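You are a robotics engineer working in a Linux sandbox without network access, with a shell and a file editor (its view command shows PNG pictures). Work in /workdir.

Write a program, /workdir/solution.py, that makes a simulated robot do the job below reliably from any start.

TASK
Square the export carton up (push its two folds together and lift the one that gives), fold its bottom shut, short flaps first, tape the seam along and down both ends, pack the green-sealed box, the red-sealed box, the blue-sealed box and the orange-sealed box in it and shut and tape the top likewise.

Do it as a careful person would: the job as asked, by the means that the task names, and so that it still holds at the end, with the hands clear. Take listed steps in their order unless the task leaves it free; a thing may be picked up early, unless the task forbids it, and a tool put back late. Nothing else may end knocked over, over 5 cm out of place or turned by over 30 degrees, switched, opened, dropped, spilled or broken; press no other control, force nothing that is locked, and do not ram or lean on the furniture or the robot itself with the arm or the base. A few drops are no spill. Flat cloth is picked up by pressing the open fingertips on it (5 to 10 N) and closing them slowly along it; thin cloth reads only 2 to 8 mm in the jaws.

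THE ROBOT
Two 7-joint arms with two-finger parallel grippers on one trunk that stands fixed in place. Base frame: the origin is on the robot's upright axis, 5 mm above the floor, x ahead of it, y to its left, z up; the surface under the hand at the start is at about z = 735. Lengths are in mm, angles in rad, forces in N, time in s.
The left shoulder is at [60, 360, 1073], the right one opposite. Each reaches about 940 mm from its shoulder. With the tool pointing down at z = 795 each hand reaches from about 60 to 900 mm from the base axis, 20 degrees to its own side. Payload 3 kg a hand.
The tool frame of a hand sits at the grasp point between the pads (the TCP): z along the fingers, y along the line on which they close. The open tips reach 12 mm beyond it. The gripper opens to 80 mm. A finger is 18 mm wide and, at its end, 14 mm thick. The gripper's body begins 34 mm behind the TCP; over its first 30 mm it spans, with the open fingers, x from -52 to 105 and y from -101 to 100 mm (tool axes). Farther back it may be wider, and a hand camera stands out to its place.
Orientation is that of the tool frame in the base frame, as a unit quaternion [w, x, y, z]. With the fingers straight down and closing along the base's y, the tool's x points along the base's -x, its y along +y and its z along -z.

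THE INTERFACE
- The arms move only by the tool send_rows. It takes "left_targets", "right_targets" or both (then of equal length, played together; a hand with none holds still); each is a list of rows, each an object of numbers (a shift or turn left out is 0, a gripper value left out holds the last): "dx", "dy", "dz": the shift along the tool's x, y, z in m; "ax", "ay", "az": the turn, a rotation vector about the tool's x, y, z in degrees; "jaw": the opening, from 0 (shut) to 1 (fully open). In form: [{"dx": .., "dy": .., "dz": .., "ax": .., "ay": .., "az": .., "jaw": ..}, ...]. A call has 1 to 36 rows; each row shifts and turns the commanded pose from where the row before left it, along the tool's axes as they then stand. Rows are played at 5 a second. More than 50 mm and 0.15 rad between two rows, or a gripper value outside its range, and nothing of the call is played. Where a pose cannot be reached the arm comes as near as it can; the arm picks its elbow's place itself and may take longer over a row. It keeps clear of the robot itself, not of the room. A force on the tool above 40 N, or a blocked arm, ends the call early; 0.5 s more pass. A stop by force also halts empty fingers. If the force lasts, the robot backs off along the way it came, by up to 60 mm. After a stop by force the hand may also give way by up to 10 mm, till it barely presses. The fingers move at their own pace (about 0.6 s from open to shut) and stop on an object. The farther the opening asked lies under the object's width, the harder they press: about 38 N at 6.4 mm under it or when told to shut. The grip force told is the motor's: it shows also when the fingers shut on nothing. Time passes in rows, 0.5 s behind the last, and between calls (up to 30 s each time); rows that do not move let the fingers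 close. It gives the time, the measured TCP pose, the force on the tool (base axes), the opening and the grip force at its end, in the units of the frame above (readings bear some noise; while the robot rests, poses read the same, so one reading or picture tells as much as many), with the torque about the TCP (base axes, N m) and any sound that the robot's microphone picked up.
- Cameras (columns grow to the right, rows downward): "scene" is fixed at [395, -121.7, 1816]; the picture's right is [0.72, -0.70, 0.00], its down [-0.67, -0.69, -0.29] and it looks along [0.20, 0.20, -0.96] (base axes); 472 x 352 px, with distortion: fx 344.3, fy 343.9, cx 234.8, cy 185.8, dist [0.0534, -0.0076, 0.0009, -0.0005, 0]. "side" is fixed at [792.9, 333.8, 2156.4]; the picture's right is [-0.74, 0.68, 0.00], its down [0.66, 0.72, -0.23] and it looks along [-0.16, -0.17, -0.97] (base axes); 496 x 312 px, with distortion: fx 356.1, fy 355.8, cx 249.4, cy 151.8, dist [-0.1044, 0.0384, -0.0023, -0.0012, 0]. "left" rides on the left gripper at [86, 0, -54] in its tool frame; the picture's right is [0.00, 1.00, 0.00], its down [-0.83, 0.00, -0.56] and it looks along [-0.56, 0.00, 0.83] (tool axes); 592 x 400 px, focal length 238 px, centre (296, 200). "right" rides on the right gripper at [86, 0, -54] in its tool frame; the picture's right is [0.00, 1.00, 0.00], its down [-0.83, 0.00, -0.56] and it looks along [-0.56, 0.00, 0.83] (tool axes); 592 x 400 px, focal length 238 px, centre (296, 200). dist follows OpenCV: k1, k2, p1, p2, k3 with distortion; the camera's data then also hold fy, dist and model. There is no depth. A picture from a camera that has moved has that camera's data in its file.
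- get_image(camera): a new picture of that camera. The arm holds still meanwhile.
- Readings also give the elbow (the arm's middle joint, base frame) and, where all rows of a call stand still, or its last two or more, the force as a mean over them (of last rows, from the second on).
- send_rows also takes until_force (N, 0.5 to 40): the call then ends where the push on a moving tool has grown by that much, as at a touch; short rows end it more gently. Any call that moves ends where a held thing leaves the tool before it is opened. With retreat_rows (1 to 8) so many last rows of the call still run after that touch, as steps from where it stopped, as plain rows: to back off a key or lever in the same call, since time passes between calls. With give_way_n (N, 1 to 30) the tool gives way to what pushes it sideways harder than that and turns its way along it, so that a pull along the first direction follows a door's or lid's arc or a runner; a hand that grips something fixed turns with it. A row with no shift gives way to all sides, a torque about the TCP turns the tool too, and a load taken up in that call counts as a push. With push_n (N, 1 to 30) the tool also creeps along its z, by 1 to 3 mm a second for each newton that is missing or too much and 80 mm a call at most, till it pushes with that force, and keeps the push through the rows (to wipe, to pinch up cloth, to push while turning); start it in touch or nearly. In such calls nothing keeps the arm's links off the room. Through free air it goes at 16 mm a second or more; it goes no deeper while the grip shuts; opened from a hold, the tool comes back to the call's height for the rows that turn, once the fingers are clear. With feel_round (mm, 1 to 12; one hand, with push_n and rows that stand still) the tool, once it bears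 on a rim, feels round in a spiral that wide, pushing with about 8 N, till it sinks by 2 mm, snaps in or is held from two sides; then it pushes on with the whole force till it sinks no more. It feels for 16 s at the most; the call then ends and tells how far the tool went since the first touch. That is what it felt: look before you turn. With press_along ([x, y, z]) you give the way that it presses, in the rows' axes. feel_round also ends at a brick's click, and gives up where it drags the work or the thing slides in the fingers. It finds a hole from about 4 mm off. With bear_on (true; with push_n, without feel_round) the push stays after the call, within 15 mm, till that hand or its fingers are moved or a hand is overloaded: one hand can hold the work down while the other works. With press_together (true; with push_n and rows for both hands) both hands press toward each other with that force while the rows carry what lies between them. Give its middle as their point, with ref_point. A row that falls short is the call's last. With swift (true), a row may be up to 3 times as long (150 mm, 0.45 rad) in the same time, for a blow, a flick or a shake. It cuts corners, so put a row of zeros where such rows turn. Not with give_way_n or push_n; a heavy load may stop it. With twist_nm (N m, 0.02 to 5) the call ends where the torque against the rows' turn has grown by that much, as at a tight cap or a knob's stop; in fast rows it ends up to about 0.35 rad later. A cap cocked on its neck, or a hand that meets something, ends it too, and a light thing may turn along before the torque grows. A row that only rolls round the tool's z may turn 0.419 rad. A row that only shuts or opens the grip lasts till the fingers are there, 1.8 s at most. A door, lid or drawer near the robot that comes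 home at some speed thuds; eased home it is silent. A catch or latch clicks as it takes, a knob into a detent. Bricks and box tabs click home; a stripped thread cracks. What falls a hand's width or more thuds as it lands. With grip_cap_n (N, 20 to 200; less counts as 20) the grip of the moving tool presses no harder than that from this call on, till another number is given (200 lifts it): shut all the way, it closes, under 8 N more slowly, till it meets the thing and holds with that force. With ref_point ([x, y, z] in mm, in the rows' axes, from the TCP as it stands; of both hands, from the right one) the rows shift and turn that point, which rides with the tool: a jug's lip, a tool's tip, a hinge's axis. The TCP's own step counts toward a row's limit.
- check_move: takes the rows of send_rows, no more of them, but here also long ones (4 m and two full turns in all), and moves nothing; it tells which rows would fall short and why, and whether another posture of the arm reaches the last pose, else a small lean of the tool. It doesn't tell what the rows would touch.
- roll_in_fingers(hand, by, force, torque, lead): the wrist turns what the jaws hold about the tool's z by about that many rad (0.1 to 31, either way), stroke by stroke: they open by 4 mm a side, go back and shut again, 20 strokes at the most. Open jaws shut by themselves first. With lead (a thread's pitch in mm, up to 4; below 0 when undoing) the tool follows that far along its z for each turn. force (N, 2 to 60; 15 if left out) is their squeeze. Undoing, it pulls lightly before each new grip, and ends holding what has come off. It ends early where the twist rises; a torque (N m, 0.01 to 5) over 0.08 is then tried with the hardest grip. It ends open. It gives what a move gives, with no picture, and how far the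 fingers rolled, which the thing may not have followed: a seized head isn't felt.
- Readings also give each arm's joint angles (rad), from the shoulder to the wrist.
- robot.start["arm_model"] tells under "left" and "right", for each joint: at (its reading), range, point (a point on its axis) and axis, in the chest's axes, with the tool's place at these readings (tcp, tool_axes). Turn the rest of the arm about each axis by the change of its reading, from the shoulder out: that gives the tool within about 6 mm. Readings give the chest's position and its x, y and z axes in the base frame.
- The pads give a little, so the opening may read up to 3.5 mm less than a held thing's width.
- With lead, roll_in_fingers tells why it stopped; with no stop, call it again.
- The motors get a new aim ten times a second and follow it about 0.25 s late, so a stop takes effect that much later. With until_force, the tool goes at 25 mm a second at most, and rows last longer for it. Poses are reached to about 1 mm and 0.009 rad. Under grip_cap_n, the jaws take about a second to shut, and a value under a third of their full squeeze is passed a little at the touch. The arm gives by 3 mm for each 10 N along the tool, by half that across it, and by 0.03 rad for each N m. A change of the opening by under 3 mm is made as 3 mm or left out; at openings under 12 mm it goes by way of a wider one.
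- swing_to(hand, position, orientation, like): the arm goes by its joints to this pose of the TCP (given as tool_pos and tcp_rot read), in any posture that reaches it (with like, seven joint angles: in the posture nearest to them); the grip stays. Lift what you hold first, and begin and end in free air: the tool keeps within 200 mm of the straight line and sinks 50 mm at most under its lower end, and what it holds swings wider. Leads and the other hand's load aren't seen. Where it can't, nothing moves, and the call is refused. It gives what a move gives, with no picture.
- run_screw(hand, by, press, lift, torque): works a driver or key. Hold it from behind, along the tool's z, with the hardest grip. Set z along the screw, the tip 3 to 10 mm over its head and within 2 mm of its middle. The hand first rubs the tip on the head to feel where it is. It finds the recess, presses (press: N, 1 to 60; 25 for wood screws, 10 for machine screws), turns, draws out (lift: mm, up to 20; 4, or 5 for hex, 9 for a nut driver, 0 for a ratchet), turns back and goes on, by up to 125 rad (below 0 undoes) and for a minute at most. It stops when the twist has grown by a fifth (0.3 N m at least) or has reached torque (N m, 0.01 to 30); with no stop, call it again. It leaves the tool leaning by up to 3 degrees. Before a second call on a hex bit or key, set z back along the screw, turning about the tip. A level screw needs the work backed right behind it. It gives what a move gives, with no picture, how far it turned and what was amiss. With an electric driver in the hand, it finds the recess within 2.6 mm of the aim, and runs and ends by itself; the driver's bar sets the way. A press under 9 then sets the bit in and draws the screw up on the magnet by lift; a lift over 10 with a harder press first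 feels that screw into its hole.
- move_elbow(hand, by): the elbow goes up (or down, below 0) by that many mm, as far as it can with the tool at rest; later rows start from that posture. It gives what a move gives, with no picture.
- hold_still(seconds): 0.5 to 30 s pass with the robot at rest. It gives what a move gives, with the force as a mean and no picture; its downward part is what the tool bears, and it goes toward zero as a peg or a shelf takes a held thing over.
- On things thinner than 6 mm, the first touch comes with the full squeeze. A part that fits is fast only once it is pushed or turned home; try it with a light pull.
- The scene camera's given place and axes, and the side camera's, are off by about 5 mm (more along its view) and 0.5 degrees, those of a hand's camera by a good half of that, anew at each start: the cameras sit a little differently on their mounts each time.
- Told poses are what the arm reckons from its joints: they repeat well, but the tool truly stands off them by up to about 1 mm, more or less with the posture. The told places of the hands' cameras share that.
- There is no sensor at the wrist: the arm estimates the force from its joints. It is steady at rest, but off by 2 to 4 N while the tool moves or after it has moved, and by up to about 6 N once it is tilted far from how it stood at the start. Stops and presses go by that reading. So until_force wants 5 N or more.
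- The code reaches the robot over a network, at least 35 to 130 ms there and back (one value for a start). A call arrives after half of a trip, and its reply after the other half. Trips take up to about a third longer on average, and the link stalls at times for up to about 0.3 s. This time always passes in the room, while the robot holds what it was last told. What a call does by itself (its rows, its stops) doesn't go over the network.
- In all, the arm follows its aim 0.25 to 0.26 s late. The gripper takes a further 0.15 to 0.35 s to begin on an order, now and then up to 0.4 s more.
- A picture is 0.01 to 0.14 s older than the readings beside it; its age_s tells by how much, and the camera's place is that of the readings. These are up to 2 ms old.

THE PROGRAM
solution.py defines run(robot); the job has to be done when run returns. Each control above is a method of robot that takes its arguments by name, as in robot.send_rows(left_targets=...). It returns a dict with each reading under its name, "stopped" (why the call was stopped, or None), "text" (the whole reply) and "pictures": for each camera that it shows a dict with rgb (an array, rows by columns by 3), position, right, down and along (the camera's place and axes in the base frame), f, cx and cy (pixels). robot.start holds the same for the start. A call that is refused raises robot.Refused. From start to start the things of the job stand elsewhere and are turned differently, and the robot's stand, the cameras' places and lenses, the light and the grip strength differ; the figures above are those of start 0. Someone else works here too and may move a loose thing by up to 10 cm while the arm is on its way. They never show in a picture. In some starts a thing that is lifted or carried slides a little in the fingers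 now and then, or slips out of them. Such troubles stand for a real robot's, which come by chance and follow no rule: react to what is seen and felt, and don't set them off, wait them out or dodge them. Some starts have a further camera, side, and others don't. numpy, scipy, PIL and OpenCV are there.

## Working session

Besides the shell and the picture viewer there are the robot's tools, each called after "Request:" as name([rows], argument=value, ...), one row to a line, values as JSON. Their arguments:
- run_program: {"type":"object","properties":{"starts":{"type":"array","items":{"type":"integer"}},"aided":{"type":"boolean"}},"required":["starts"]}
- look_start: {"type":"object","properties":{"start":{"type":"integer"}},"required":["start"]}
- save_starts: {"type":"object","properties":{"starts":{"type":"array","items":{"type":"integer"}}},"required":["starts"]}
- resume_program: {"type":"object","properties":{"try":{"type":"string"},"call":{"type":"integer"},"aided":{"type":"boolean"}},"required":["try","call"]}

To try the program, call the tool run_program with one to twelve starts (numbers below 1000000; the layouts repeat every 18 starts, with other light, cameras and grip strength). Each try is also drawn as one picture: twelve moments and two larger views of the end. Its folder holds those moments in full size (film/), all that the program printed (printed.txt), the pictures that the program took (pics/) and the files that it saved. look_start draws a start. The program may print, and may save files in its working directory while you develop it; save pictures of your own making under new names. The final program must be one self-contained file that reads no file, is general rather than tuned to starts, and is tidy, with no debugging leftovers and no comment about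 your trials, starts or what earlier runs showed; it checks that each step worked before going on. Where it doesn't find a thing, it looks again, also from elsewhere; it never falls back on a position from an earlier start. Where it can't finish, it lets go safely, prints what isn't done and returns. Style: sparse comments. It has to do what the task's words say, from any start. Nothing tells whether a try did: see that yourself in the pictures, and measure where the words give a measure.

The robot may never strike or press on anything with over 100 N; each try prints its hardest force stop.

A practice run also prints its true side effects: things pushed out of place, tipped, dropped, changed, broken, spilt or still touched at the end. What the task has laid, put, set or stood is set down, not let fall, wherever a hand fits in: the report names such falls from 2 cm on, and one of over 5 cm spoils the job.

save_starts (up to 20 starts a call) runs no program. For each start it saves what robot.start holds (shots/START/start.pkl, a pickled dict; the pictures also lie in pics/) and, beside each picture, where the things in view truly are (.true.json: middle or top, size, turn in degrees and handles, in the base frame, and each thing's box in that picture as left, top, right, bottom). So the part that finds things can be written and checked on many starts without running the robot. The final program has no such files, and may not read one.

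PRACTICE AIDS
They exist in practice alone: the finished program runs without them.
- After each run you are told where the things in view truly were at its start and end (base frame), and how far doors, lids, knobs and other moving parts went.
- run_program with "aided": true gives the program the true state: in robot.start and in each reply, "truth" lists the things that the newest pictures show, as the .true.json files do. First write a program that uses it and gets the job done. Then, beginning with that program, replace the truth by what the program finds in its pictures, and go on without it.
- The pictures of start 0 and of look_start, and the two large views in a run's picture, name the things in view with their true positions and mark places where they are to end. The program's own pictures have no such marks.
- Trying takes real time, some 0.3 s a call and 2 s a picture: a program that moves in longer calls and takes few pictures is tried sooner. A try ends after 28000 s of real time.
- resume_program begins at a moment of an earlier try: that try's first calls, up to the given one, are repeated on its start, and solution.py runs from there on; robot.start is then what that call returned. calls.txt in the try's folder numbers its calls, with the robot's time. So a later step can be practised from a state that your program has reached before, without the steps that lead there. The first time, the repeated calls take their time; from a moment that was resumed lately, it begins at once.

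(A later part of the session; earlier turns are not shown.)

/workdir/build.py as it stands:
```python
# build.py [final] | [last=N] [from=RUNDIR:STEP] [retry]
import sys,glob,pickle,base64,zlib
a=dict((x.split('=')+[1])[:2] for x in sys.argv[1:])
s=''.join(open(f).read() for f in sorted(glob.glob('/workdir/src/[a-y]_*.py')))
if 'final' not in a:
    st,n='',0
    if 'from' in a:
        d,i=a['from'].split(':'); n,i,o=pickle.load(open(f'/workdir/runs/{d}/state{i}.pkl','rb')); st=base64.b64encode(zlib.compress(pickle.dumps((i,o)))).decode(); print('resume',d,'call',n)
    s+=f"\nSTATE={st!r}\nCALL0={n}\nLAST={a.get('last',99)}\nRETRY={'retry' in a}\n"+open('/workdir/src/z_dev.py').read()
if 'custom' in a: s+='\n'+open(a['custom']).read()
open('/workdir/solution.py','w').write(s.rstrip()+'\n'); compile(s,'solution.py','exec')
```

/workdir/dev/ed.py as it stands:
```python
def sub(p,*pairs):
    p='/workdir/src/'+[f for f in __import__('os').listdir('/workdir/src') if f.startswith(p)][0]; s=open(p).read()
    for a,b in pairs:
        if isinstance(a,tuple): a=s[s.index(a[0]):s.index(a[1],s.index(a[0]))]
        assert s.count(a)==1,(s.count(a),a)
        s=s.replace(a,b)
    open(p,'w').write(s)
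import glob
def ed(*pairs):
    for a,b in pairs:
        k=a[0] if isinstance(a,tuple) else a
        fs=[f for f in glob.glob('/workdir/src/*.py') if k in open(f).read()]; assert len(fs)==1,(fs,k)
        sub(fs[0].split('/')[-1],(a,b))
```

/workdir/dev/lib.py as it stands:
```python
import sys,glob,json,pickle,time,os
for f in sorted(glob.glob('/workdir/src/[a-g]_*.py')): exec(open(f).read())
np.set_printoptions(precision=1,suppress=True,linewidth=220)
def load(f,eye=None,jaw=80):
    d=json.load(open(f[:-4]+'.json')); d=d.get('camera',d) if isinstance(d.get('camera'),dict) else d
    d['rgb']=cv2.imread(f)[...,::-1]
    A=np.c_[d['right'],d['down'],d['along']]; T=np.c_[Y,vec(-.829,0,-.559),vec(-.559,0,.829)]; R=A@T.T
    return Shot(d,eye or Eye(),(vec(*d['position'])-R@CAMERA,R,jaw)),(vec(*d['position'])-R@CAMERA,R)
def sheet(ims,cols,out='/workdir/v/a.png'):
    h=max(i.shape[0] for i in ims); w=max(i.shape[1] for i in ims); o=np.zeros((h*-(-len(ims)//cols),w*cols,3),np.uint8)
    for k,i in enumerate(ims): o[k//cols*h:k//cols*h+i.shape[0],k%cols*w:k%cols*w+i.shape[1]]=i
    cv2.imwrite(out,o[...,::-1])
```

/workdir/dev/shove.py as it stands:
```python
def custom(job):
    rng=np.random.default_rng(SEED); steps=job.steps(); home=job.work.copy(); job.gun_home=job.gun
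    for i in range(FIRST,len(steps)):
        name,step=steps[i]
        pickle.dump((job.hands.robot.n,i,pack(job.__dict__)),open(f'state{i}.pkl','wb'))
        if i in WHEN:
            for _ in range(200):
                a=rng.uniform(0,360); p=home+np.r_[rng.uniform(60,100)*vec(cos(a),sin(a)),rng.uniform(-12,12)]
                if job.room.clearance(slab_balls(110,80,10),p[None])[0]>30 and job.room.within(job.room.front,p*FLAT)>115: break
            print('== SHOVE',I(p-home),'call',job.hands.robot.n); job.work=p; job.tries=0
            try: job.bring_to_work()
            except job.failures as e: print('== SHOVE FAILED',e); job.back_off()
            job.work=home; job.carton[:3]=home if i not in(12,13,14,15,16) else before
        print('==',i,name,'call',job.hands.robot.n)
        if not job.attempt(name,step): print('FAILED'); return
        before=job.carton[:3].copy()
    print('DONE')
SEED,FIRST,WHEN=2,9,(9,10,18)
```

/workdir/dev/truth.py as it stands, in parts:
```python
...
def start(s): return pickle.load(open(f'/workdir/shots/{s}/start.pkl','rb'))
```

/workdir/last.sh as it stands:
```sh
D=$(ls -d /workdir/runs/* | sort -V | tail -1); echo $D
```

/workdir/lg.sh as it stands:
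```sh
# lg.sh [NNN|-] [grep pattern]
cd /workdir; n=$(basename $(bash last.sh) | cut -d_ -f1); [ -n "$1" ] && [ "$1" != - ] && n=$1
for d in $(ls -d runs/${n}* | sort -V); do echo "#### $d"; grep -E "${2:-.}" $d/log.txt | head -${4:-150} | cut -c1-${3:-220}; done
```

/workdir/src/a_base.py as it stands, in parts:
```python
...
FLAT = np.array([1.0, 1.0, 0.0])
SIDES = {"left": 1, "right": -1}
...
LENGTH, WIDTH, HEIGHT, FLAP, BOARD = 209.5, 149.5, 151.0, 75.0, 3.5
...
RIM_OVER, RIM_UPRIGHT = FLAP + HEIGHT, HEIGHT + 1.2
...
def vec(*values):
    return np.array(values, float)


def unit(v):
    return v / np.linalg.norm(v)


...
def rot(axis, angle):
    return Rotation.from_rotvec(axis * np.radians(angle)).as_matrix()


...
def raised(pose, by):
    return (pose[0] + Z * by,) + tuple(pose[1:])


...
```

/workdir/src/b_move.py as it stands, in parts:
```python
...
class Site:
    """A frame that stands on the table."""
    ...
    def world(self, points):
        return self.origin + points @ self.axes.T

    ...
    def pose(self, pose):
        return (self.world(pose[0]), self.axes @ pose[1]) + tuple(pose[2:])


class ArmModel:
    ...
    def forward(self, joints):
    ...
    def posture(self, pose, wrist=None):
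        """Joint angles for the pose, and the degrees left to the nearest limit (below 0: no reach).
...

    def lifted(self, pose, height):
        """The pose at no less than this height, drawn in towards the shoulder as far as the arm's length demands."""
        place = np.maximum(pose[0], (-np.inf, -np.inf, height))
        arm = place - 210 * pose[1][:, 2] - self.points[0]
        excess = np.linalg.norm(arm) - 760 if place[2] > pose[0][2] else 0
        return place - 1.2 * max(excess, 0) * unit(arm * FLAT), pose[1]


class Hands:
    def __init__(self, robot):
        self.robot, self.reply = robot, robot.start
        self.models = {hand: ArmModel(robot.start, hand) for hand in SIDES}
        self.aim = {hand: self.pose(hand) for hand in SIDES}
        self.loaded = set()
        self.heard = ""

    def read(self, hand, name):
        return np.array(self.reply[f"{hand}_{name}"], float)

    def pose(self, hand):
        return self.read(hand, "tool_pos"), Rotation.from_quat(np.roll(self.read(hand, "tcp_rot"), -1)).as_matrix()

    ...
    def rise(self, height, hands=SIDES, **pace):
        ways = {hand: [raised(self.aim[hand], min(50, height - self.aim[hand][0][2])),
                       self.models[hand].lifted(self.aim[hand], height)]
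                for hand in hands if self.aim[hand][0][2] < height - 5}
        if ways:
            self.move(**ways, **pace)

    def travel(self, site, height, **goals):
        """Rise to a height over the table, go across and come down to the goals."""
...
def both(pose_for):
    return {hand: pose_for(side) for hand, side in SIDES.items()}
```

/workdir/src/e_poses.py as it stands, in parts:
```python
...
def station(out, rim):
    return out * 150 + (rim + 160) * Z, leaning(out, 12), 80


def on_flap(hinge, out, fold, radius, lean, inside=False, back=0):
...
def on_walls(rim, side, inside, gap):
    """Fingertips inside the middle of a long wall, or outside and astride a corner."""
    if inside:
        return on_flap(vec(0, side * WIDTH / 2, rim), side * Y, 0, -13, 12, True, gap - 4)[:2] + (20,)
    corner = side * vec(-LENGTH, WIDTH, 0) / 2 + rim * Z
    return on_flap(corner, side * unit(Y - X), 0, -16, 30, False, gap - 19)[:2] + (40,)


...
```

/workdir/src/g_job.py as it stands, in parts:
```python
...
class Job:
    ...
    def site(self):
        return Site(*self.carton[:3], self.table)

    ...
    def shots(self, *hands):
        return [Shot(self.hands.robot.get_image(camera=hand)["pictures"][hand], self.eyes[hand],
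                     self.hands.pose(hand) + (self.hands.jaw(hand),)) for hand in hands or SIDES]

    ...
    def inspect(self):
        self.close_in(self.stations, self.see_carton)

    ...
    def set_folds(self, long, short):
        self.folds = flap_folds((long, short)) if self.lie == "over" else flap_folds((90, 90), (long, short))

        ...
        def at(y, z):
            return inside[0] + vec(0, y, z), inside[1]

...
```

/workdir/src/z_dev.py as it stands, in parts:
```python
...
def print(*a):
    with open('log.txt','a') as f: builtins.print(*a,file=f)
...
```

Request:
resume_program(try="091_start37", call=157, aided=true)

```text
start 37: the program ran to its end; ended at 990 s after 329 calls; force stops 0; side effects: ship right is still touched; ship back is still touched; picture: runs/102_start37/film.png
truly, at the start (base frame, mm): green-sealed box middle [706.0, 67.0, 798.0], turned -170.0 degrees; export carton inside top [573.0, 449.0, 809.0], turned -114.0 degrees; red-sealed box middle [715.0, 10.0, 798.0], turned -170.0 degrees; blue-sealed box middle [727.0, -47.0, 798.0], turned -170.0 degrees; orange-sealed box middle [735.0, -105.0, 798.0], turned -170.0 degrees; export carton back bottom flap middle [472.0, 330.0, 741.0], turned to 0.0 degrees (shut 90.0, open 0.0); export carton right bottom flap middle [463.0, 301.0, 735.0], turned to -0.0 degrees (shut 90.0, open 0.0); export carton back wall middle [576.0, 283.0, 741.0], turned to 178.0 degrees (shut 90.0, open 0.0); export carton front bottom flap middle [533.0, 467.0, 732.0], turned to 0.0 degrees (shut 90.0, open 0.0); export carton left bottom flap middle [549.0, 493.0, 739.0], turned to 0.0 degrees (shut 90.0, open 0.0); ribbed foam stand middle [722.0, -19.0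, 748.0], turned -170.0 degrees; export carton right wall middle [563.0, 256.0, 735.0], turned to 2.0 degrees (shut 90.0, open 0.0); export carton left wall middle [649.0, 448.0, 739.0], turned to 2.0 degrees (shut 90.0, open 0.0); export carton back top flap middle [679.0, 237.0, 741.0], turned to 0.0 degrees (shut 90.0, open 0.0); export carton right top flap middle [664.0, 211.0, 735.0], turned to -0.0 degrees (shut 90.0, open 0.0); export carton front top flap middle [741.0, 374.0, 732.0], turned to 0.0 degrees (shut 90.0, open 0.0)
truly, at the end (base frame, mm): export carton middle [354.0, 61.0, 808.0], turned 151.0 degrees; green-sealed box middle [425.0, 177.0, 801.0], turned -28.0 degrees; red-sealed box middle [412.0, 155.0, 801.0], turned -28.0 degrees; blue-sealed box middle [399.0, 133.0, 801.0], turned -28.0 degrees; orange-sealed box middle [373.0, 95.0, 801.0], turned -27.0 degrees; export carton right top flap middle [331.0, 162.0, 882.0], turned to 86.8 degrees (shut 90.0, open 0.0); export carton left top flap middle [451.0, 96.0, 882.0], turned to 86.6 degrees (shut 90.0, open 0.0); export carton right wall middle [297.0, 180.0, 808.0], turned to 90.0 degrees (shut 90.0, open 0.0); export carton front top flap middle [367.0, 86.0, 910.0], turned to 47.4 degrees (shut 90.0, open 0.0); export carton back top flap middle [415.0, 172.0, 910.0], turned to 45.5 degrees (shut 90.0, open 0.0); export carton left wall middle [485.0, 77.0, 808.0], turned to 90.0 degrees (shut 90.0, open 0.0); export carton back wall middle [428.0, 196.0, 808.0], turned to 90.0 degrees (shut 90.0, open 0.0); export carton right bottom flap middle [331.0, 162.0, 736.0], turned to 89.7 degrees (shut 90.0, open 0.0); export carton back bottom flap middle [410.0, 162.0, 732.0],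 turned to 90.0 degrees (shut 90.0, open 0.0); export carton left bottom flap middle [451.0, 96.0, 736.0], turned to 89.7 degrees (shut 90.0, open 0.0); export carton front bottom flap middle [372.0, 95.0, 732.0], turned to 90.0 degrees (shut 90.0, open 0.0)
truly, parts that move: export carton back bottom flap turns from 90 (shut) to 0 (open) degrees: 0 at the start, -91.8 to 90.3 on the way, 90 at the end; export carton right bottom flap turns from 90 (shut) to 0 (open) degrees: -0 at the start, -0 to 141.7 on the way, 89.7 at the end; export carton back wall turns from 90 (shut) to 0 (open) degrees: 178 at the start, 89.9 to 178 on the way, 90 at the end; export carton front bottom flap turns from 90 (shut) to 0 (open) degrees: 0 at the start, -91.8 to 90.3 on the way, 90 at the end; export carton left bottom flap turns from 90 (shut) to 0 (open) degrees: 0 at the start, 0 to 141.3 on the way, 89.7 at the end; export carton right wall turns from 90 (shut) to 0 (open) degrees: 2 at the start, 2 to 90.1 on the way, 90 at the end; export carton left wall turns from 90 (shut) to 0 (open) degrees: 2 at the start, 2 to 90.1 on the way, 90 at the end; export carton back top flap turns from 90 (shut) to 0 (open) degrees: 0 at the start, -91.2 to 85.5 on the way, 45.5 at the end
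```

```bash
cd /workdir && bash lg.sh - '^==|Trying|REFUSED|FAILED|DONE|Error|limit|blocked|reach|WALL|thud|Q\[|bring_to|see_carton' 150 100 | grep -v "row 1 (row 1" | awk '/== 11/{s=1} /== 17/{s=0} !s'
```

```text
#### runs/102_start37
== SHOVE [-5 72 8] call 157
* see_carton p2 m0.71 [465.   97.  -20.4  88.8   0. ] [49 80 47 80 3 3 3 4] err [-0.2  1.7  0.3] th89 z152.0 bb49 fb50 lb88 rb88
  163 bring_to_work l F[0 2 -1] w40.3 r F[-2 -1 0] w39.9 
  164 bring_to_work l F[0 -2 -2] w40.3 Q[10 -31 4 174 58 28 -98] r F[-1 -2 -1] w40.3 
  165 bring_to_work l F[2 -1 -3] w39.9 r F[-1 -2 -1] w39.9 
* see_carton p4 m0.68 [460.  172.1 -15.1  87.8   0. ] [49 80 47 80 2 3 3 4] err [-0.2  1.6  0.3] th87 z152.0 bb49 fb50 lb89 rb89
== 9 tape the bottom call 171
* see_carton p6 m0.71 [459.  171.2 -14.1  87.5   0. ] [50 77 47 79 3 2 2 3] err [-0.9  0.5  1.2] th87 z152.0 bb49 fb50 lb89 rb89
* see_carton p8 m0.67 [460.  172.2 -15.5  87.7   0. ] [48 80 47 80 2 3 3 4] err [-0.2  1.7 -0.1] th87 z152.0 bb49 fb50 lb89 rb89
  182 bring_to_work l F[-1 0 0] w40.3 Q[-19 -36 34 172 74 43 -106] r F[-1 -1 -1] w39.5 
  183 bring_to_work l F[1 2 -1] w40.3 r F[-1 1 1] w39.5 
  184 bring_to_work l F[1 -2 -2] w40.3 r F[-2 0 0] w39.5 
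* see_carton p10 m0.67 [465.7 102.3 -22.5  87.6   0. ] [49 80 49 80 4 3 2 4] err [-0.5  1.8  0.2] th87 z152.0 bb49 fb50 lb89 rb89
* see_carton p12 m0.88 [466.9 106.3 -22.6  88.1   0. ] [45 80 51 80 1 1 0 1] err [-0.8  6.   0. ] th87 z152.0 bb49 fb50 lb89 rb89
* see_carton p20 m0.78 [465.2 101.2 -22.7  87.7   0. ] [90 90 90 90 4 3 2 4] err [-0.3  2.2 -0.1] th87 z152.0 
== SHOVE [-45 -69 -8] call 274
* see_carton p24 m0.80 [465.1 101.1 -22.5  87.6   0. ] [90 90 90 90 4 3 2 4] err [-0.3  2.1  0.1] th87 z152.0 
  280 bring_to_work l F[0 0 -1] w39.9 r F[-1 -3 2] w39.5 
  281 bring_to_work l F[1 1 0] w40.3 r F[-2 -1 -1] w39.9 
  282 bring_to_work l F[2 -2 -2] w39.9 r F[-1 0 1] w39.5 
* see_carton p26 m0.76 [421.2  34.  -31.   87.8   0. ] [90 90 90 90 4 3 2 3] err [-0.2  1.8  0.1] th87 z152.0 
== 10 turn the carton over call 288
* see_carton p28 m0.74 [421.7  34.6 -31.3  87.2   0. ] [89 90 89 90 2 2 3 3] err [-0.1  2.5 -0.2] th87 z152.1 
* see_carton p30 m0.73 [420.9  34.  -31.   87.6   0. ] [90 90 90 90 4 3 2 4] err [-0.5  1.6  0.1] th87 z152.0 
  299 bring_to_work l F[1 -1 -1] w39.9 r F[-2 0 -1] w39.5 
  300 bring_to_work l F[0 -3 0] w39.9 r F[-2 -2 1] w39.9 
  301 bring_to_work l F[1 -1 -3] w39.9 r F[-3 -3 -1] w39.5 
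* see_carton p32 m0.74 [465.2 100.6 -22.6  87.8   0. ] [90 90 90 90 3 3 3 4] err [-0.3  1.3  0.4] th87 z152.0 
* see_carton p34 m0.64 [465.1 102.7 -20.8  87.6   0. ] [90 90 90 90 1 1 0 2] err [-0.9  1.1  1.7] th87 z78.0 
== 17 fold the long top flaps call 434
* see_carton p56 m0.79 [465.4 102.6 -21.2  88.5   0. ] [90 90 90 90 -50 62 -51 61] err [-0.4  0.8  0.8] th87 z78.0 bt-51 ft-51 lt57 rt57
* see_carton p58 m0.18 [464.2  98.3 -18.1  89.2   0. ] [90 90 90 90 -51 61 -50 61] err [-0.1  1.2  2.4] th88 z78.0 bt47 ft50 lt88 rt88
== SHOVE [-79 36 -2] call 453
* see_carton p60 m0.53 [464.   98.4 -20.3  88.    0. ] [90 90 90 90 48 80 49 80] err [-0.4  1.3  0.2] th88 z78.0 bt47 ft50 lt88 rt88
  459 bring_to_work l F[-4 5 0] w40.3 r F[2 -9 1] w40.3 
  460 bring_to_work l F[-4 5 2] w40.7 Q[11 -18 15 174 89 25 -128] r F[8 -10 0] w41.0  left hand out of reach, approached as far as the arm can: row 19
  461 bring_to_work l F[-8 10 4] w41.4 Q[13 -18 12 175 88 24 -128] r F[13 -16 0] w41.0  left hand out of reach, approached as far as the arm can: row 
  462 bring_to_work l F[-10 15 10] w42.2 Q[30 -18 -5 175 87 20 -130] r F[16 -22 4] w41.4  left hand out of reach, approached as far as the arm can: ro
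  463 bring_to_work l F[-9 14 9] w41.8 Q[30 -17 -5 175 87 20 -129] r F[13 -17 2] w41.4  left hand out of reach, approached as far as the arm can: row 
  464 bring_to_work l F[-10 11 11] w41.4 Q[32 -17 -8 175 87 19 -130] r F[8 -10 4] w41.0  left hand out of reach, approached as far as the arm can: row
  465 bring_to_work l F[-9 6 9] w41.0 Q[32 -17 -8 175 87 19 -131] r F[5 -6 3] w41.0  left hand out of reach, approached as far as the arm can: row 1 (
  466 bring_to_work l F[0 0 0] w39.9 Q[32 -17 -8 174 88 19 -131] r F[0 -2 -2] w40.3  left hand out of reach, approached as far as the arm can: row 1 (
  467 bring_to_work l F[-1 0 0] w39.9 Q[32 -17 -8 174 88 19 -131] r F[-2 -2 0] w39.9  left hand out of reach, approached as far as the arm can: row 1 
  468 bring_to_work l F[-1 0 -1] w39.9 Q[32 -17 -8 174 88 19 -131] r F[-2 -1 1] w39.9  left hand out of reach, approached as far as the arm can: row 1
  469 bring_to_work l F[-1 0 0] w39.9 Q[32 -17 -8 174 88 19 -131] r F[-2 -1 0] w39.9  left hand out of reach, approached as far as the arm can: row 1 
  470 bring_to_work l F[-1 0 -1] w39.5 Q[32 -17 -8 174 88 19 -131] r F[-2 -2 2] w39.9  left hand out of reach, approached as far as the arm can: row 1
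  471 bring_to_work l F[-1 0 0] w39.5 Q[32 -17 -8 174 88 19 -131] r F[-2 -2 2] w39.9  left hand out of reach, approached as far as the arm can: row 1 
  472 bring_to_work l F[-1 -1 0] w39.5 Q[32 -17 -8 174 88 19 -131] r F[-2 -2 2] w39.9  left hand out of reach, approached as far as the arm can: row 1
  473 bring_to_work l F[-1 0 -1] w39.5 Q[32 -17 -8 174 88 19 -131] r F[-2 -1 1] w39.9  left hand out of reach, approached as far as the arm can: row 1
  474 bring_to_work l F[-1 0 0] w39.5 Q[32 -17 -8 174 88 19 -131] r F[-2 -1 1] w39.9  left hand out of reach, approached as far as the arm can: row 1 
== SHOVE FAILED the way is out of reach
  475 back_off l F[0 -1 -1] w39.5 Q[32 -17 -8 174 88 19 -131] r F[0 -3 -1] w39.9  left hand out of reach, approached as far as the arm can: row 1 (row
  477 back_off l F[-1 0 0] w39.5 Q[32 -17 -8 174 88 19 -131] r F[-1 -1 1] w39.9  left hand out of reach, approached as far as the arm can: row 1 (row 
  486 back_off l F[-1 0 0] w39.5 Q[32 -17 -8 174 88 19 -131] r F[-1 -1 1] w39.9  left hand out of reach, approached as far as the arm can: row 1 (row 
    try: job.bring_to_work()
  File "solution.py", line 1213, in bring_to_work
    return self.halt("the way is out of reach")
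<run_path>.Trouble: the way is out of reach
    except job.failures as e: print('== SHOVE FAILED',e); job.back_off()
    return self.halt("the way is out of reach")
<run_path>.Trouble: the way is out of reach
```

```bash
cd /workdir && cat > dev/t24.py <<'E'
exec(open('/workdir/dev/lib.py').read())
st=pickle.load(open('/workdir/shots/0/start.pkl','rb')); M={h:ArmModel(st,h) for h in SIDES}; m=M['left']
for q4 in(174,170,165,160):
    t,R,P,A=m.forward(np.radians(vec(32,-17,-8,q4,88,19,-131))); print(q4,np.linalg.norm(t-210*R[:,2]-m.points[0]))
I=lambda v:'['+' '.join('%4d'%round(x) for x in v)+']'
for place in((465,100,-24),(385,136,-24),(450,40,-32),(370,40,-32),(460,240,-20),(400,300,-20),(600,160,-20)):
  for rim in(RIM_OVER,RIM_UPRIGHT):
    o=f'{place} {rim}'
    for e in(-1,1):
        for h,side in SIDES.items():
            p=Site(*place,738).pose(on_flap(side*vec(e*LENGTH,WIDTH,0)/2+rim*Z,side*unit(Y+e*X),0,-16,25,False,-3)); q,s=M[h].posture(p); o+=f' {h[0]}{s:4.0f}'+(I(M[h].forward(q)[2][5]) if e*side<0 else '')
        o+=' |'
    print(o)
E
python3 dev/t24.py; cat runs/09[01]*/q.txt | python3 -c "
import sys,re,collections
d=collections.defaultdict(int)
for l in sys.stdin:
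    n=l.split()[2]; q=re.findall(r'\[([^]]*)\]',l)
    for h,k in(('l',0),('r',3)): d[n,h]=max(d[n,h],int(q[k].split()[3]))
print({k:v for k,v in d.items() if v>160})"
```

```text
174 241.13760358583826
170 262.5448485361846
165 289.67078220960246
160 316.93792332361954
(465, 100, -24) 226.0 l   5[ 279  279 1140] r  53 | l  61 r  29[ 256  -49 1133] |
(465, 100, -24) 152.2 l   9[ 298  248 1083] r  53 | l  59 r  25[ 281  -42 1071] |
(385, 136, -24) 226.0 l -10[ 197  324 1136] r  43 | l  54 r  30[ 190  -10 1140] |
(385, 136, -24) 152.2 l  -7[ 215  287 1081] r  43 | l  52 r  18[ 209   -1 1076] |
(450, 40, -32) 226.0 l  10[ 292  241 1141] r  39 | l  57 r  23[ 235  -78 1139] |
(450, 40, -32) 152.2 l  13[ 304  211 1082] r  39 | l  60 r  16[ 260  -70 1077] |
(370, 40, -32) 226.0 l  -4[ 210  257 1134] r  25 | l  63 r  18[ 167  -75 1145] |
(370, 40, -32) 152.2 l   1[ 224  212 1082] r  26 | l  60 r   8[ 190  -64 1082] |
(460, 240, -20) 226.0 l   3[ 273  386 1150] r  66 | l  53 r  48[ 256   77 1131] |
(460, 240, -20) 152.2 l   4[ 293  369 1088] r  65 | l  51 r  37[ 270   79 1063] |
(400, 300, -20) 226.0 l  -2[ 223  436 1156] r  68 | l  47 r  43[ 203  137 1134] |
(400, 300, -20) 152.2 l  -4[ 240  425 1091] r  65 | l  46 r  35[ 214  140 1065] |
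(600, 160, -20) 226.0 l  26[ 407  316 1145] r  44 | l  25 r  50[ 368    0 1119] |
(600, 160, -20) 152.2 l  27[ 419  300 1081] r  45 | l  28 r  47[ 385   -4 1052] |
{('overview', 'r'): 167, ('press_on_carton', 'l'): 173, ('press_on_carton', 'r'): 167, ('feel_down', 'l'): 168, ('feel_down', 'r'): 167, ('find_gun', 'r'): 167, ('over_gun', 'r'): 167, ('make_room', 'l'): 167, ('make_room', 'r'): 161, ('spread_long_flaps', 'r'): 161, ('fold_short_flaps', 'l'): 167, ('lay_tape', 'l'): 165, ('tape_wall', 'l'): 164, ('stick', 'l'): 165, ('turn_over', 'r'): 165, ('pack', 'r'): 162}
```

```bash
cd /workdir && python3 - <<'E'
exec(open('/workdir/dev/ed.py').read())
ed(('''    corner = side * vec(-LENGTH, WIDTH, 0) / 2 + rim * Z
    return on_flap(corner, side * unit(Y - X), 0, -16, 30, False, gap - 19)[:2] + (40,)''','''    corner = side * vec(LENGTH, WIDTH, 0) / 2 + rim * Z
    return on_flap(corner, side * unit(FLAT), 0, -16, 25, False, gap - 18)[:2] + (40,)'''),
(('    def lifted(self, pose, height):','class Hands'),'''    def lifted(self, pose, height, reach=760):
        """The pose at no less than this height, shifted to or from the shoulder as far as the elbow demands."""
        place = np.maximum(pose[0], (-np.inf, -np.inf, height))
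        arm = place - 210 * pose[1][:, 2] - self.points[0]
        excess = np.linalg.norm(arm) - np.clip(np.linalg.norm(arm), 255, reach) if place[2] > pose[0][2] else 0
        return place - 1.2 * excess * unit(arm * FLAT), pose[1]


'''),
(('        ways = {hand: [raised(self.aim[hand], min(50','        if ways:'),'''        ways = {hand: [self.models[hand].lifted(pose, min(pose[0][2] + 50, height), np.inf),
                       self.models[hand].lifted(pose, height)]
                for hand, pose in self.aim.items() if hand in hands and pose[0][2] < height - 5}
'''))
E
sed -i 's/^SEED,FIRST.*/SEED,FIRST,WHEN=2,18,(18,)/; s/            for _ in range(200):/            for _ in range(0):/; s/            print(.== SHOVE.,I/            p=home+vec(-79,36,-2)\n&/' dev/shove.py; python3 build.py from=102_start37:18 custom=dev/shove.py
```

```text
resume 102_start37 call 453
```

Request:
resume_program(try="102_start37", call=453, aided=true)

```text
start 37: the program ran to its end; ended at 1154 s after 124 calls; force stops 0; side effects: none; picture: runs/103_start37/film.png
truly, at the start (base frame, mm): green-sealed box middle [706.0, 67.0, 798.0], turned -170.0 degrees; export carton inside top [573.0, 449.0, 809.0], turned -114.0 degrees; red-sealed box middle [715.0, 10.0, 798.0], turned -170.0 degrees; blue-sealed box middle [727.0, -47.0, 798.0], turned -170.0 degrees; orange-sealed box middle [735.0, -105.0, 798.0], turned -170.0 degrees; export carton back bottom flap middle [472.0, 330.0, 741.0], turned to 0.0 degrees (shut 90.0, open 0.0); export carton right bottom flap middle [463.0, 301.0, 735.0], turned to -0.0 degrees (shut 90.0, open 0.0); export carton back wall middle [576.0, 283.0, 741.0], turned to 178.0 degrees (shut 90.0, open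 0.0); export carton front bottom flap middle [533.0, 467.0, 732.0], turned to 0.0 degrees (shut 90.0, open 0.0); export carton left bottom flap middle [549.0, 493.0, 739.0], turned to 0.0 degrees (shut 90.0, open 0.0); ribbed foam stand middle [722.0, -19.0, 748.0], turned -170.0 degrees; export carton right wall middle [563.0, 256.0, 735.0], turned to 2.0 degrees (shut 90.0, open 0.0); export carton left wall middle [649.0, 448.0, 739.0], turned to 2.0 degrees (shut 90.0, open 0.0); export carton back top flap middle [679.0, 237.0, 741.0], turned to 0.0 degrees (shut 90.0, open 0.0); export carton right top flap middle [664.0, 211.0, 735.0], turned to -0.0 degrees (shut 90.0, open 0.0); export carton front top flap middle [741.0, 374.0, 732.0], turned to 0.0 degrees (shut 90.0, open 0.0)
truly, at the end (base frame, mm): export carton middle [433.0, 29.0, 808.0], turned 156.0 degrees; green-sealed box middle [488.0, 154.0, 801.0], turned -23.0 degrees; red-sealed box middle [478.0, 131.0, 801.0], turned -23.0 degrees; blue-sealed box middle [468.0, 107.0, 801.0], turned -23.0 degrees; orange-sealed box middle [448.0, 67.0, 801.0], turned -23.0 degrees; export carton front top flap middle [448.0, 64.0, 883.0], turned to 90.3 degrees (shut 90.0, open 0.0); export carton back top flap middle [475.0, 137.0, 884.0], turned to 90.2 degrees (shut 90.0, open 0.0); export carton left top flap middle [524.0, 72.0, 880.0], turned to 89.9 degrees (shut 90.0, open 0.0); export carton right top flap middle [399.0, 129.0, 880.0], turned to 89.9 degrees (shut 90.0, open 0.0); export carton back wall middle [491.0, 172.0, 808.0], turned to 91.8 degrees (shut 90.0, open 0.0); export carton left wall middle [560.0, 58.0, 808.0], turned to 88.2 degrees (shut 90.0, open 0.0); export carton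 right wall middle [364.0, 144.0, 808.0], turned to 88.2 degrees (shut 90.0, open 0.0); export carton front bottom flap middle [448.0, 64.0, 732.0], turned to 90.0 degrees (shut 90.0, open 0.0); export carton back bottom flap middle [475.0, 137.0, 732.0], turned to 90.0 degrees (shut 90.0, open 0.0); export carton left bottom flap middle [524.0, 72.0, 736.0], turned to 89.7 degrees (shut 90.0, open 0.0); export carton right bottom flap middle [399.0, 129.0, 736.0], turned to 89.7 degrees (shut 90.0, open 0.0)
truly, parts that move: export carton back bottom flap turns from 90 (shut) to 0 (open) degrees: 0 at the start, 0 to 90.3 on the way, 90 at the end; export carton right bottom flap turns from 90 (shut) to 0 (open) degrees: -0 at the start, -0 to 90.1 on the way, 89.7 at the end; export carton back wall turns from 90 (shut) to 0 (open) degrees: 178 at the start, 91.3 to 178 on the way, 91.8 at the end; export carton front bottom flap turns from 90 (shut) to 0 (open) degrees: 0 at the start, 0 to 90.3 on the way, 90 at the end; export carton left bottom flap turns from 90 (shut) to 0 (open) degrees: 0 at the start, 0 to 90 on the way, 89.7 at the end; export carton right wall turns from 90 (shut) to 0 (open) degrees: 2 at the start, 2 to 88.7 on the way, 88.2 at the end; export carton left wall turns from 90 (shut) to 0 (open) degrees: 2 at the start, 2 to 88.7 on the way, 88.2 at the end; export carton back top flap turns from 90 (shut) to 0 (open) degrees: 0 at the start, -91.4 to 90.3 on the way, 90.2 at the end
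```

```bash
cd /workdir && bash lg.sh - '^==|Trying|REFUSED|FAILED|DONE|Error|limit|blocked|reach|WALL|thud|Q\[|bring_to|see_carton' 150 60 | grep -v "row 1 "
```

```text
#### runs/103_start37
== SHOVE [-79 36 -2] call 453
* see_carton p2 m0.56 [462.2  98.1 -20.   88.3   0. ] [90 90 90 90 48 80 48 80] err [-0.1  1.1  0.6] th88 z78.0 bt47 ft49 lt88 rt88
  459 bring_to_work l F[2 -1 -1] w39.9 r F[-2 -1 -1] w39.9 
  460 bring_to_work l F[5 -2 -2] w40.3 r F[-1 -3 0] w40.3 
  461 bring_to_work l F[1 -2 -2] w39.9 r F[0 -3 -1] w39.9 
* see_carton p4 m0.56 [389.5 134.9 -24.7  88.    0. ] [90 90 90 90 47 80 48 80] err [-0.5  1.3  0.5] th88 z78.0 bt47 ft49 lt88 rt88
== 18 tape the top call 467
* see_carton p6 m0.71 [388.7 134.  -25.4  87.3   0. ] [90 90 90 90 48 80 47 80] err [-0.8  0.1 -0.2] th88 z78.0 bt47 ft49 lt88 rt88
* see_carton p8 m0.59 [389.5 135.  -24.6  88.    0. ] [90 90 90 90 47 80 48 80] err [-0.4  1.4  0.6] th88 z78.0 bt47 ft49 lt88 rt88
  478 bring_to_work l F[2 0 -1] w39.9 r F[-3 -3 0] w40.3 
  479 bring_to_work l F[0 0 -1] w39.9 r F[-4 0 0] w40.3 
  480 bring_to_work l F[2 -3 -2] w39.9 r F[-2 -2 -2] w39.9 
* see_carton p10 m0.65 [461.7 101.8 -22.7  88.1   0. ] [90 90 90 90 47 80 48 80] err [-0.6  0.8  1.1] th88 z78.0 bt47 ft48 lt88 rt88
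* see_carton p13 m0.85 [464.  105.5 -23.4  88.2   0. ] [90 90 90 90 49 80 45 80] err [0.  5.  0.3] th88 z78.0 bt47 ft48 lt88 rt88
* see_carton p21 m0.67 [462.1 101.8 -22.2  89.6   0. ] [90 90 90 90 78 84 77 85] err [-0.4  1.2  1.4] th88 z78.0 
DONE
```

```bash
cd /workdir && python3 build.py final && wc solution.py
```

```text
 1600  9499 79768 solution.py
```

Request:
run_program(starts=[54,58])

```text
start 54: the program ran to its end; ended at 1061 s after 504 calls; force stops 0; side effects: none; picture: runs/104_start54/film.png
truly, at the start (base frame, mm): green-sealed box middle [736.0, -183.0, 810.0], turned 87.0 degrees; export carton inside top [621.0, 240.0, 822.0], turned -119.0 degrees; red-sealed box middle [678.0, -178.0, 810.0], turned 87.0 degrees; blue-sealed box middle [620.0, -177.0, 810.0], turned 87.0 degrees; orange-sealed box middle [562.0, -172.0, 810.0], turned 87.0 degrees; export carton left bottom flap middle [600.0, 286.0, 752.0], turned to 0.0 degrees (shut 90.0, open 0.0); export carton front bottom flap middle [582.0, 262.0, 745.0], turned to 0.0 degrees (shut 90.0, open 0.0); export carton left wall middle [696.0, 233.0, 752.0], turned to 2.0 degrees (shut 90.0, open 0.0); ribbed foam stand middle [649.0, -178.0, 760.0], turned 87.0 degrees; red tape gun middle [667.0, 492.0, 772.0], turned 3.0 degrees; export carton back bottom flap middle [510.0, 131.0, 754.0], turned to 0.0 degrees (shut 90.0, open 0.0); export carton left top flap middle [793.0, 180.0, 752.0], turned to 0.0 degrees (shut 90.0, open 0.0); export carton back wall middle [609.0, 76.0, 754.0], turned to 178.0 degrees (shut 90.0, open 0.0); export carton right bottom flap middle [499.0, 102.0, 748.0], turned to -0.0 degrees (shut 90.0, open 0.0); export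 carton front top flap middle [781.0, 152.0, 745.0], turned to 0.0 degrees (shut 90.0, open 0.0)
truly, at the end (base frame, mm): export carton middle [452.0, 1.0, 821.0], turned 158.0 degrees; green-sealed box middle [504.0, 125.0, 814.0], turned 158.0 degrees; export carton inside top [481.0, 72.0, 751.0], turned 158.0 degrees; red-sealed box middle [494.0, 102.0, 814.0], turned -22.0 degrees; blue-sealed box middle [486.0, 78.0, 814.0], turned -22.0 degrees; orange-sealed box middle [468.0, 36.0, 814.0], turned -22.0 degrees; export carton front top flap middle [466.0, 36.0, 896.0], turned to 90.3 degrees (shut 90.0, open 0.0); export carton back top flap middle [492.0, 109.0, 896.0], turned to 90.2 degrees (shut 90.0, open 0.0); export carton left top flap middle [543.0, 46.0, 892.0], turned to 90.0 degrees (shut 90.0, open 0.0); export carton right top flap middle [416.0, 99.0, 892.0], turned to 90.0 degrees (shut 90.0, open 0.0); export carton back wall middle [506.0, 144.0, 821.0], turned to 91.2 degrees (shut 90.0, open 0.0); export carton right wall middle [380.0, 112.0, 821.0], turned to 88.8 degrees (shut 90.0, open 0.0); export carton left wall middle [579.0, 33.0, 821.0], turned to 88.8 degrees (shut 90.0, open 0.0); export carton front bottom flap middle [466.0, 36.0, 745.0], turned to 90.0 degrees (shut 90.0, open 0.0); export carton back bottom flap middle [492.0, 109.0, 745.0], turned to 90.0 degrees (shut 90.0, open 0.0); export carton left bottom flap middle [543.0, 46.0, 749.0], turned to 89.7 degrees (shut 90.0, open 0.0)
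truly, parts that move: export carton left bottom flap turns from 90 (shut) to 0 (open) degrees: 0 at the start, 0 to 140.4 on the way, 89.7 at the end; export carton front bottom flap turns from 90 (shut) to 0 (open) degrees: 0 at the start, -91.7 to 90.3 on the way, 90 at the end; export carton left wall turns from 90 (shut) to 0 (open) degrees: 2 at the start, 2 to 135 on the way, 88.8 at the end; export carton back bottom flap turns from 90 (shut) to 0 (open) degrees: 0 at the start, -91.7 to 90.3 on the way, 90 at the end; export carton left top flap turns from 90 (shut) to 0 (open) degrees: 0 at the start, 0 to 95.7 on the way, 90 at the end; export carton back wall turns from 90 (shut) to 0 (open) degrees: 178 at the start, 45 to 178 on the way, 91.2 at the end; export carton right bottom flap turns from 90 (shut) to 0 (open) degrees: -0 at the start, -0 to 143 on the way, 89.7 at the end; export carton front top flap turns from 90 (shut) to 0 (open) degrees: 0 at the start, -91.9 to 90.3 on the way, 90.3 at the end
The carton is packed and taped.

start 58: the program ran to its end; ended at 989 s after 489 calls; force stops 0; side effects: none; picture: runs/104_start58/film.png
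truly, at the start (base frame, mm): green-sealed box middle [700.0, -342.0, 810.0], turned 34.0 degrees; export carton inside top [524.0, 155.0, 821.0], turned -155.0 degrees; red-sealed box middle [670.0, -293.0, 810.0], turned 34.0 degrees; blue-sealed box middle [636.0, -246.0, 810.0], turned 34.0 degrees; orange-sealed box middle [606.0, -196.0, 810.0], turned 34.0 degrees; export carton left wall middle [581.0, 104.0, 751.0], turned to 2.0 degrees (shut 90.0, open 0.0); export carton left bottom flap middle [534.0, 204.0, 751.0], turned to 0.0 degrees (shut 90.0, open 0.0); export carton front bottom flap middle [505.0, 195.0, 744.0], turned to 0.0 degrees (shut 90.0, open 0.0); export carton back wall middle [417.0, 29.0, 753.0], turned to 178.0 degrees (shut 90.0, open 0.0); ribbed foam stand middle [652.0, -270.0, 759.0], turned 34.0 degrees; export carton left top flap middle [627.0, 5.0, 751.0], turned to 0.0 degrees (shut 90.0, open 0.0); export carton back bottom flap middle [369.0, 132.0, 753.0], turned to 0.0 degrees (shut 90.0, open 0.0); export carton front top flap middle [601.0, -12.0, 744.0], turned to 0.0 degrees (shut 90.0, open 0.0); export carton right wall middle [390.0, 16.0, 747.0], turned to 2.0 degrees (shut 90.0, open 0.0); export carton back top flap middle [465.0, -75.0, 753.0], turned to 0.0 degrees (shut 90.0, open 0.0); export carton right bottom flap middle [344.0, 116.0, 747.0], turned to -0.0 degrees (shut 90.0, open 0.0)
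truly, at the end (base frame, mm): export carton middle [416.0, -31.0, 820.0], turned 151.0 degrees; green-sealed box middle [483.0, 85.0, 813.0], turned -29.0 degrees; export carton inside top [453.0, 36.0, 750.0], turned 151.0 degrees; red-sealed box middle [470.0, 64.0, 813.0], turned -29.0 degrees; blue-sealed box middle [458.0, 41.0, 813.0], turned -29.0 degrees; orange-sealed box middle [437.0, 2.0, 813.0], turned -29.0 degrees; export carton front top flap middle [434.0, 3.0, 895.0], turned to 90.3 degrees (shut 90.0, open 0.0); export carton back top flap middle [469.0, 72.0, 895.0], turned to 90.2 degrees (shut 90.0, open 0.0); export carton left top flap middle [511.0, 4.0, 892.0], turned to 90.0 degrees (shut 90.0, open 0.0); export carton right top flap middle [392.0, 71.0, 892.0], turned to 90.0 degrees (shut 90.0, open 0.0); export carton back wall middle [487.0, 105.0, 820.0], turned to 91.3 degrees (shut 90.0, open 0.0); export carton left wall middle [545.0, -14.0, 820.0], turned to 88.7 degrees (shut 90.0, open 0.0); export carton right wall middle [358.0, 89.0, 820.0], turned to 88.7 degrees (shut 90.0, open 0.0); export carton front bottom flap middle [434.0, 3.0, 744.0], turned to 90.0 degrees (shut 90.0, open 0.0); export carton back bottom flap middle [469.0, 72.0, 744.0], turned to 90.0 degrees (shut 90.0, open 0.0); export carton left bottom flap middle [511.0, 4.0, 748.0], turned to 89.7 degrees (shut 90.0, open 0.0)
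truly, parts that move: export carton left wall turns from 90 (shut) to 0 (open) degrees: 2 at the start, 2 to 135 on the way, 88.7 at the end; export carton left bottom flap turns from 90 (shut) to 0 (open) degrees: 0 at the start, 0 to 141.5 on the way, 89.7 at the end; export carton front bottom flap turns from 90 (shut) to 0 (open) degrees: 0 at the start, -91.6 to 90.3 on the way, 90 at the end; export carton back wall turns from 90 (shut) to 0 (open) degrees: 178 at the start, 45 to 178 on the way, 91.3 at the end; export carton left top flap turns from 90 (shut) to 0 (open) degrees: 0 at the start, 0 to 95.4 on the way, 90 at the end; export carton back bottom flap turns from 90 (shut) to 0 (open) degrees: 0 at the start, -91.2 to 90.3 on the way, 90 at the end; export carton front top flap turns from 90 (shut) to 0 (open) degrees: 0 at the start, -92 to 90.3 on the way, 90.3 at the end; export carton right wall turns from 90 (shut) to 0 (open) degrees: 2 at the start, 2 to 135 on the way, 88.7 at the end
The carton is packed and taped.
```

View /workdir/runs/104_start54/film.png

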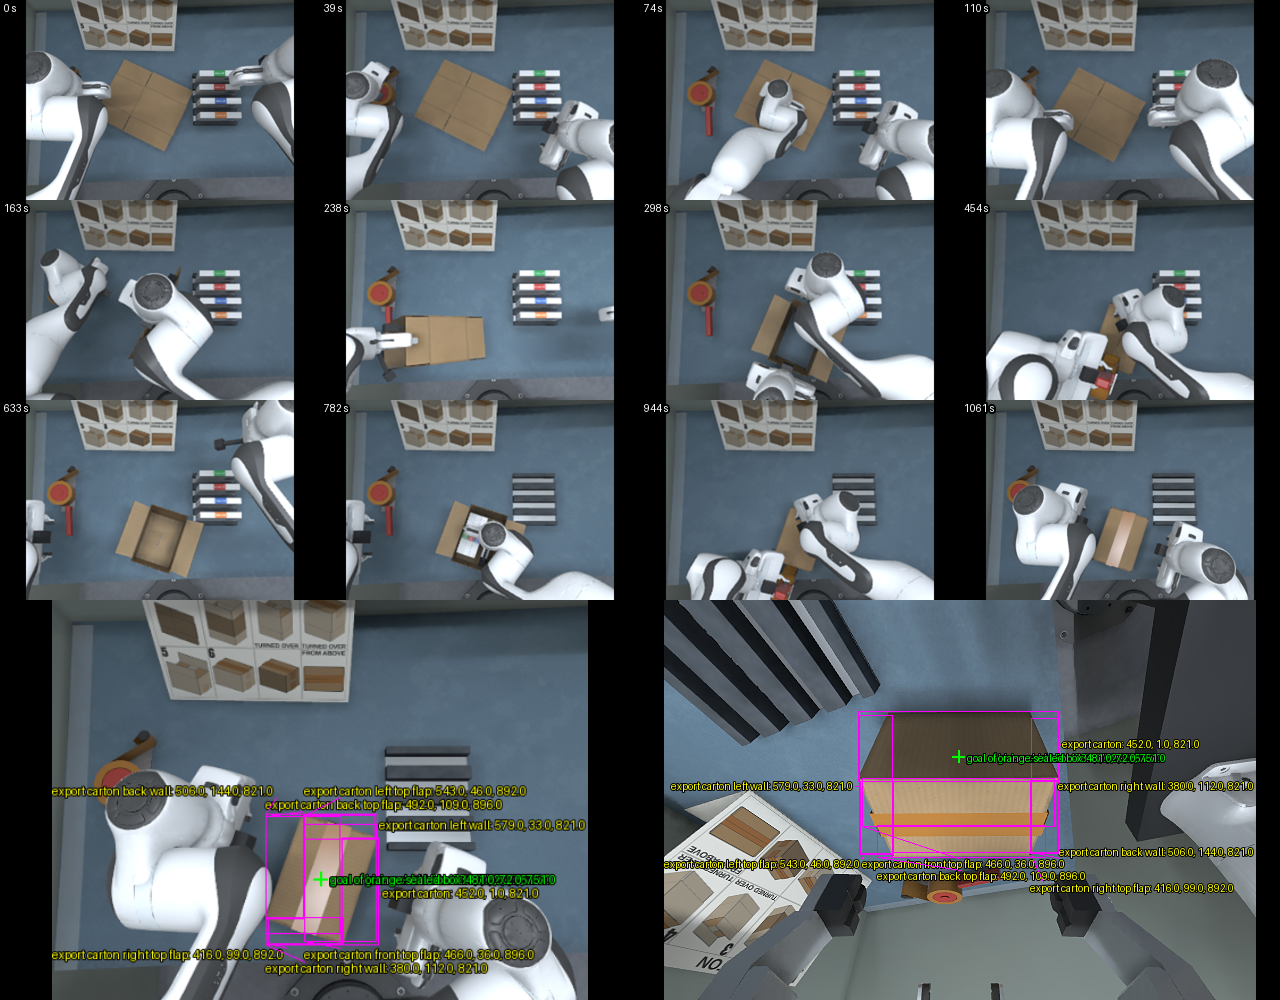

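```bash
cd /workdir && cp solution.py final_v1.py && ls runs/104_start54 runs/104_start54/film && ls runs/104_start54/pics/*.png | sed 's/.*\///' | tr '\n' ' '; cat crop.py
```

```text
runs/104_start54:
calls.txt
film
film.png
pics
printed.txt
solution.py

runs/104_start54/film:
00_0s.png
01_39s.png
02_74s.png
03_110s.png
04_163s.png
05_238s.png
06_298s.png
07_454s.png
08_633s.png
09_782s.png
10_944s.png
11_1061s.png
000_left.png 000_right.png 000_scene.png 000_side.png 004_left.png 005_right.png 008_left.png 009_right.png 011_left.png 012_right.png 017_left.png 018_right.png 029_left.png 033_left.png 042_right.png 045_right.png 054_left.png 055_right.png 060_left.png 061_right.png 072_left.png 073_right.png 078_left.png 079_right.png 090_left.png 091_right.png 096_left.png 097_right.png 134_left.png 135_right.png 143_right.png 160_left.png 161_right.png 171_left.png 172_right.png 176_left.png 177_right.png 188_left.png 189_right.png 193_left.png 194_right.png 207_left.png 208_right.png 212_left.png 213_right.png 216_left.png 219_right.png 224_left.png 228_left.png 230_left.png 233_left.png 288_left.png 294_left.png 300_left.png 301_right.png 302_left.png 303_right.png 307_left.png 308_right.png 325_left.png 326_right.png 330_left.png 331_right.png 341_left.png 342_right.png 349_right.png 357_left.png 364_right.png 371_right.png 378_left.png 386_right.png 392_right.png 399_left.png 407_right.png 413_right.png 420_left.png 428_right.png 432_left.png 433_right.png 442_left.png 443_right.png 447_left.png 448_right.png 462_left.png 463_right.png 467_left.png 468_right.png 472_left.png 475_right.png 479_left.png 483_left.png 485_left.png 488_left.png 544_left.png 550_left.png 556_left.png 557_right.png 558_left.png 559_right.png import sys
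from PIL import Image
# crop.py out cols scale file:x0,y0,x1,y1 ...
out,cols,sc=sys.argv[1],int(sys.argv[2]),float(sys.argv[3])
ims=[]
for a in sys.argv[4:]:
    f,_,c=a.partition(':'); i=Image.open(f).convert('RGB')
    if c: i=i.crop(tuple(map(int,c.split(','))))
    ims.append(i.point(lambda v:255*(v/255)**.7).resize((int(i.width*sc),int(i.height*sc)),Image.LANCZOS))
w=max(i.width for i in ims);h=max(i.height for i in ims)
M=Image.new('RGB',(w*cols,h*((len(ims)+cols-1)//cols)))
for k,i in enumerate(ims): M.paste(i,((k%cols)*w,(k//cols)*h))
M.save(out)
```

```bash
cd /workdir && cat > dev/c2.py <<'E'
def custom(job):
    job.set_folds(90,90); job.inspect()
    for a,dz in((60,0),(65,-50)):
        job.hands.travel(job.site, job.rim + 100, **both(lambda side: station(rot(Z, a) @ Y * side, job.rim+dz)))
        for shot,side in zip(job.shots(),(1,-1)):
            line=np.array([(-side*x,0,BOARD) for x in(-88,-50,0,50,88)]+[(-side*(LENGTH/2+BOARD),0,z) for z in range(-10,-81,-10)])+job.rim*Z
            P=line[:,None]+Y*vec(-16,-12,-8,8,12,16)[:,None]
            print('#',a,I(100*(shot.at(shot.warm,job.site.world(P))-shot.at(shot.warm,job.site.world(P*vec(1,4,1)))).mean(1)))
E
python3 build.py from=103_start37:18 custom=dev/c2.py; tail -2 runs/103_start37/calls.txt
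```

```text
resume 103_start37 call 453
576 1153.9 s get_image
577 1154.0 s get_image
```

Request:
resume_program(try="103_start37", call=577, aided=true)

```text
start 37: the program ran to its end; ended at 1166 s after 15 calls; force stops 0; side effects: none; picture: runs/105_start37/film.png
truly, at the start (base frame, mm): green-sealed box middle [706.0, 67.0, 798.0], turned -170.0 degrees; export carton inside top [573.0, 449.0, 809.0], turned -114.0 degrees; red-sealed box middle [715.0, 10.0, 798.0], turned -170.0 degrees; blue-sealed box middle [727.0, -47.0, 798.0], turned -170.0 degrees; orange-sealed box middle [735.0, -105.0, 798.0], turned -170.0 degrees; export carton back bottom flap middle [472.0, 330.0, 741.0], turned to 0.0 degrees (shut 90.0, open 0.0); export carton right bottom flap middle [463.0, 301.0, 735.0], turned to -0.0 degrees (shut 90.0, open 0.0); export carton back wall middle [576.0, 283.0, 741.0], turned to 178.0 degrees (shut 90.0, open 0.0); export carton front bottom flap middle [533.0, 467.0, 732.0], turned to 0.0 degrees (shut 90.0, open 0.0); export carton left bottom flap middle [549.0, 493.0, 739.0], turned to 0.0 degrees (shut 90.0, open 0.0); ribbed foam stand middle [722.0, -19.0, 748.0], turned -170.0 degrees; export carton right wall middle [563.0, 256.0, 735.0], turned to 2.0 degrees (shut 90.0, open 0.0); export carton left wall middle [649.0, 448.0, 739.0], turned to 2.0 degrees (shut 90.0, open 0.0); export carton back top flap middle [679.0, 237.0, 741.0], turned to 0.0 degrees (shut 90.0, open 0.0); export carton right top flap middle [664.0, 211.0, 735.0], turned to -0.0 degrees (shut 90.0, open 0.0); export carton front top flap middle [741.0, 374.0, 732.0], turned to 0.0 degrees (shut 90.0, open 0.0)
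truly, at the end (base frame, mm): export carton middle [433.0, 29.0, 808.0], turned 156.0 degrees; red-sealed box middle [478.0, 131.0, 801.0], turned -23.0 degrees; blue-sealed box middle [468.0, 107.0, 801.0], turned -23.0 degrees; export carton left top flap middle [524.0, 72.0, 880.0], turned to 89.9 degrees (shut 90.0, open 0.0); export carton right top flap middle [399.0, 129.0, 880.0], turned to 89.9 degrees (shut 90.0, open 0.0); export carton front top flap middle [448.0, 64.0, 883.0], turned to 90.3 degrees (shut 90.0, open 0.0); export carton back top flap middle [475.0, 137.0, 884.0], turned to 90.2 degrees (shut 90.0, open 0.0); export carton left wall middle [560.0, 58.0, 808.0], turned to 88.2 degrees (shut 90.0, open 0.0); export carton right wall middle [364.0, 144.0, 808.0], turned to 88.2 degrees (shut 90.0, open 0.0); export carton back wall middle [491.0, 172.0, 808.0], turned to 91.8 degrees (shut 90.0, open 0.0); ribbed foam stand middle [722.0, -19.0, 748.0], turned -170.0 degrees
truly, parts that move: export carton back bottom flap turns from 90 (shut) to 0 (open) degrees: 0 at the start, 0 to 0 on the way, 0 at the end; export carton right bottom flap turns from 90 (shut) to 0 (open) degrees: -0 at the start, -0 to -0 on the way, -0 at the end; export carton back wall turns from 90 (shut) to 0 (open) degrees: 178 at the start, 91.8 to 178 on the way, 91.8 at the end; export carton front bottom flap turns from 90 (shut) to 0 (open) degrees: 0 at the start, 0 to 0 on the way, 0 at the end; export carton left bottom flap turns from 90 (shut) to 0 (open) degrees: 0 at the start, 0 to 0 on the way, 0 at the end; export carton right wall turns from 90 (shut) to 0 (open) degrees: 2 at the start, 2 to 88.2 on the way, 88.2 at the end; export carton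 left wall turns from 90 (shut) to 0 (open) degrees: 2 at the start, 2 to 88.2 on the way, 88.2 at the end; export carton back top flap turns from 90 (shut) to 0 (open) degrees: 0 at the start, 0 to 90.3 on the way, 90.2 at the end
```

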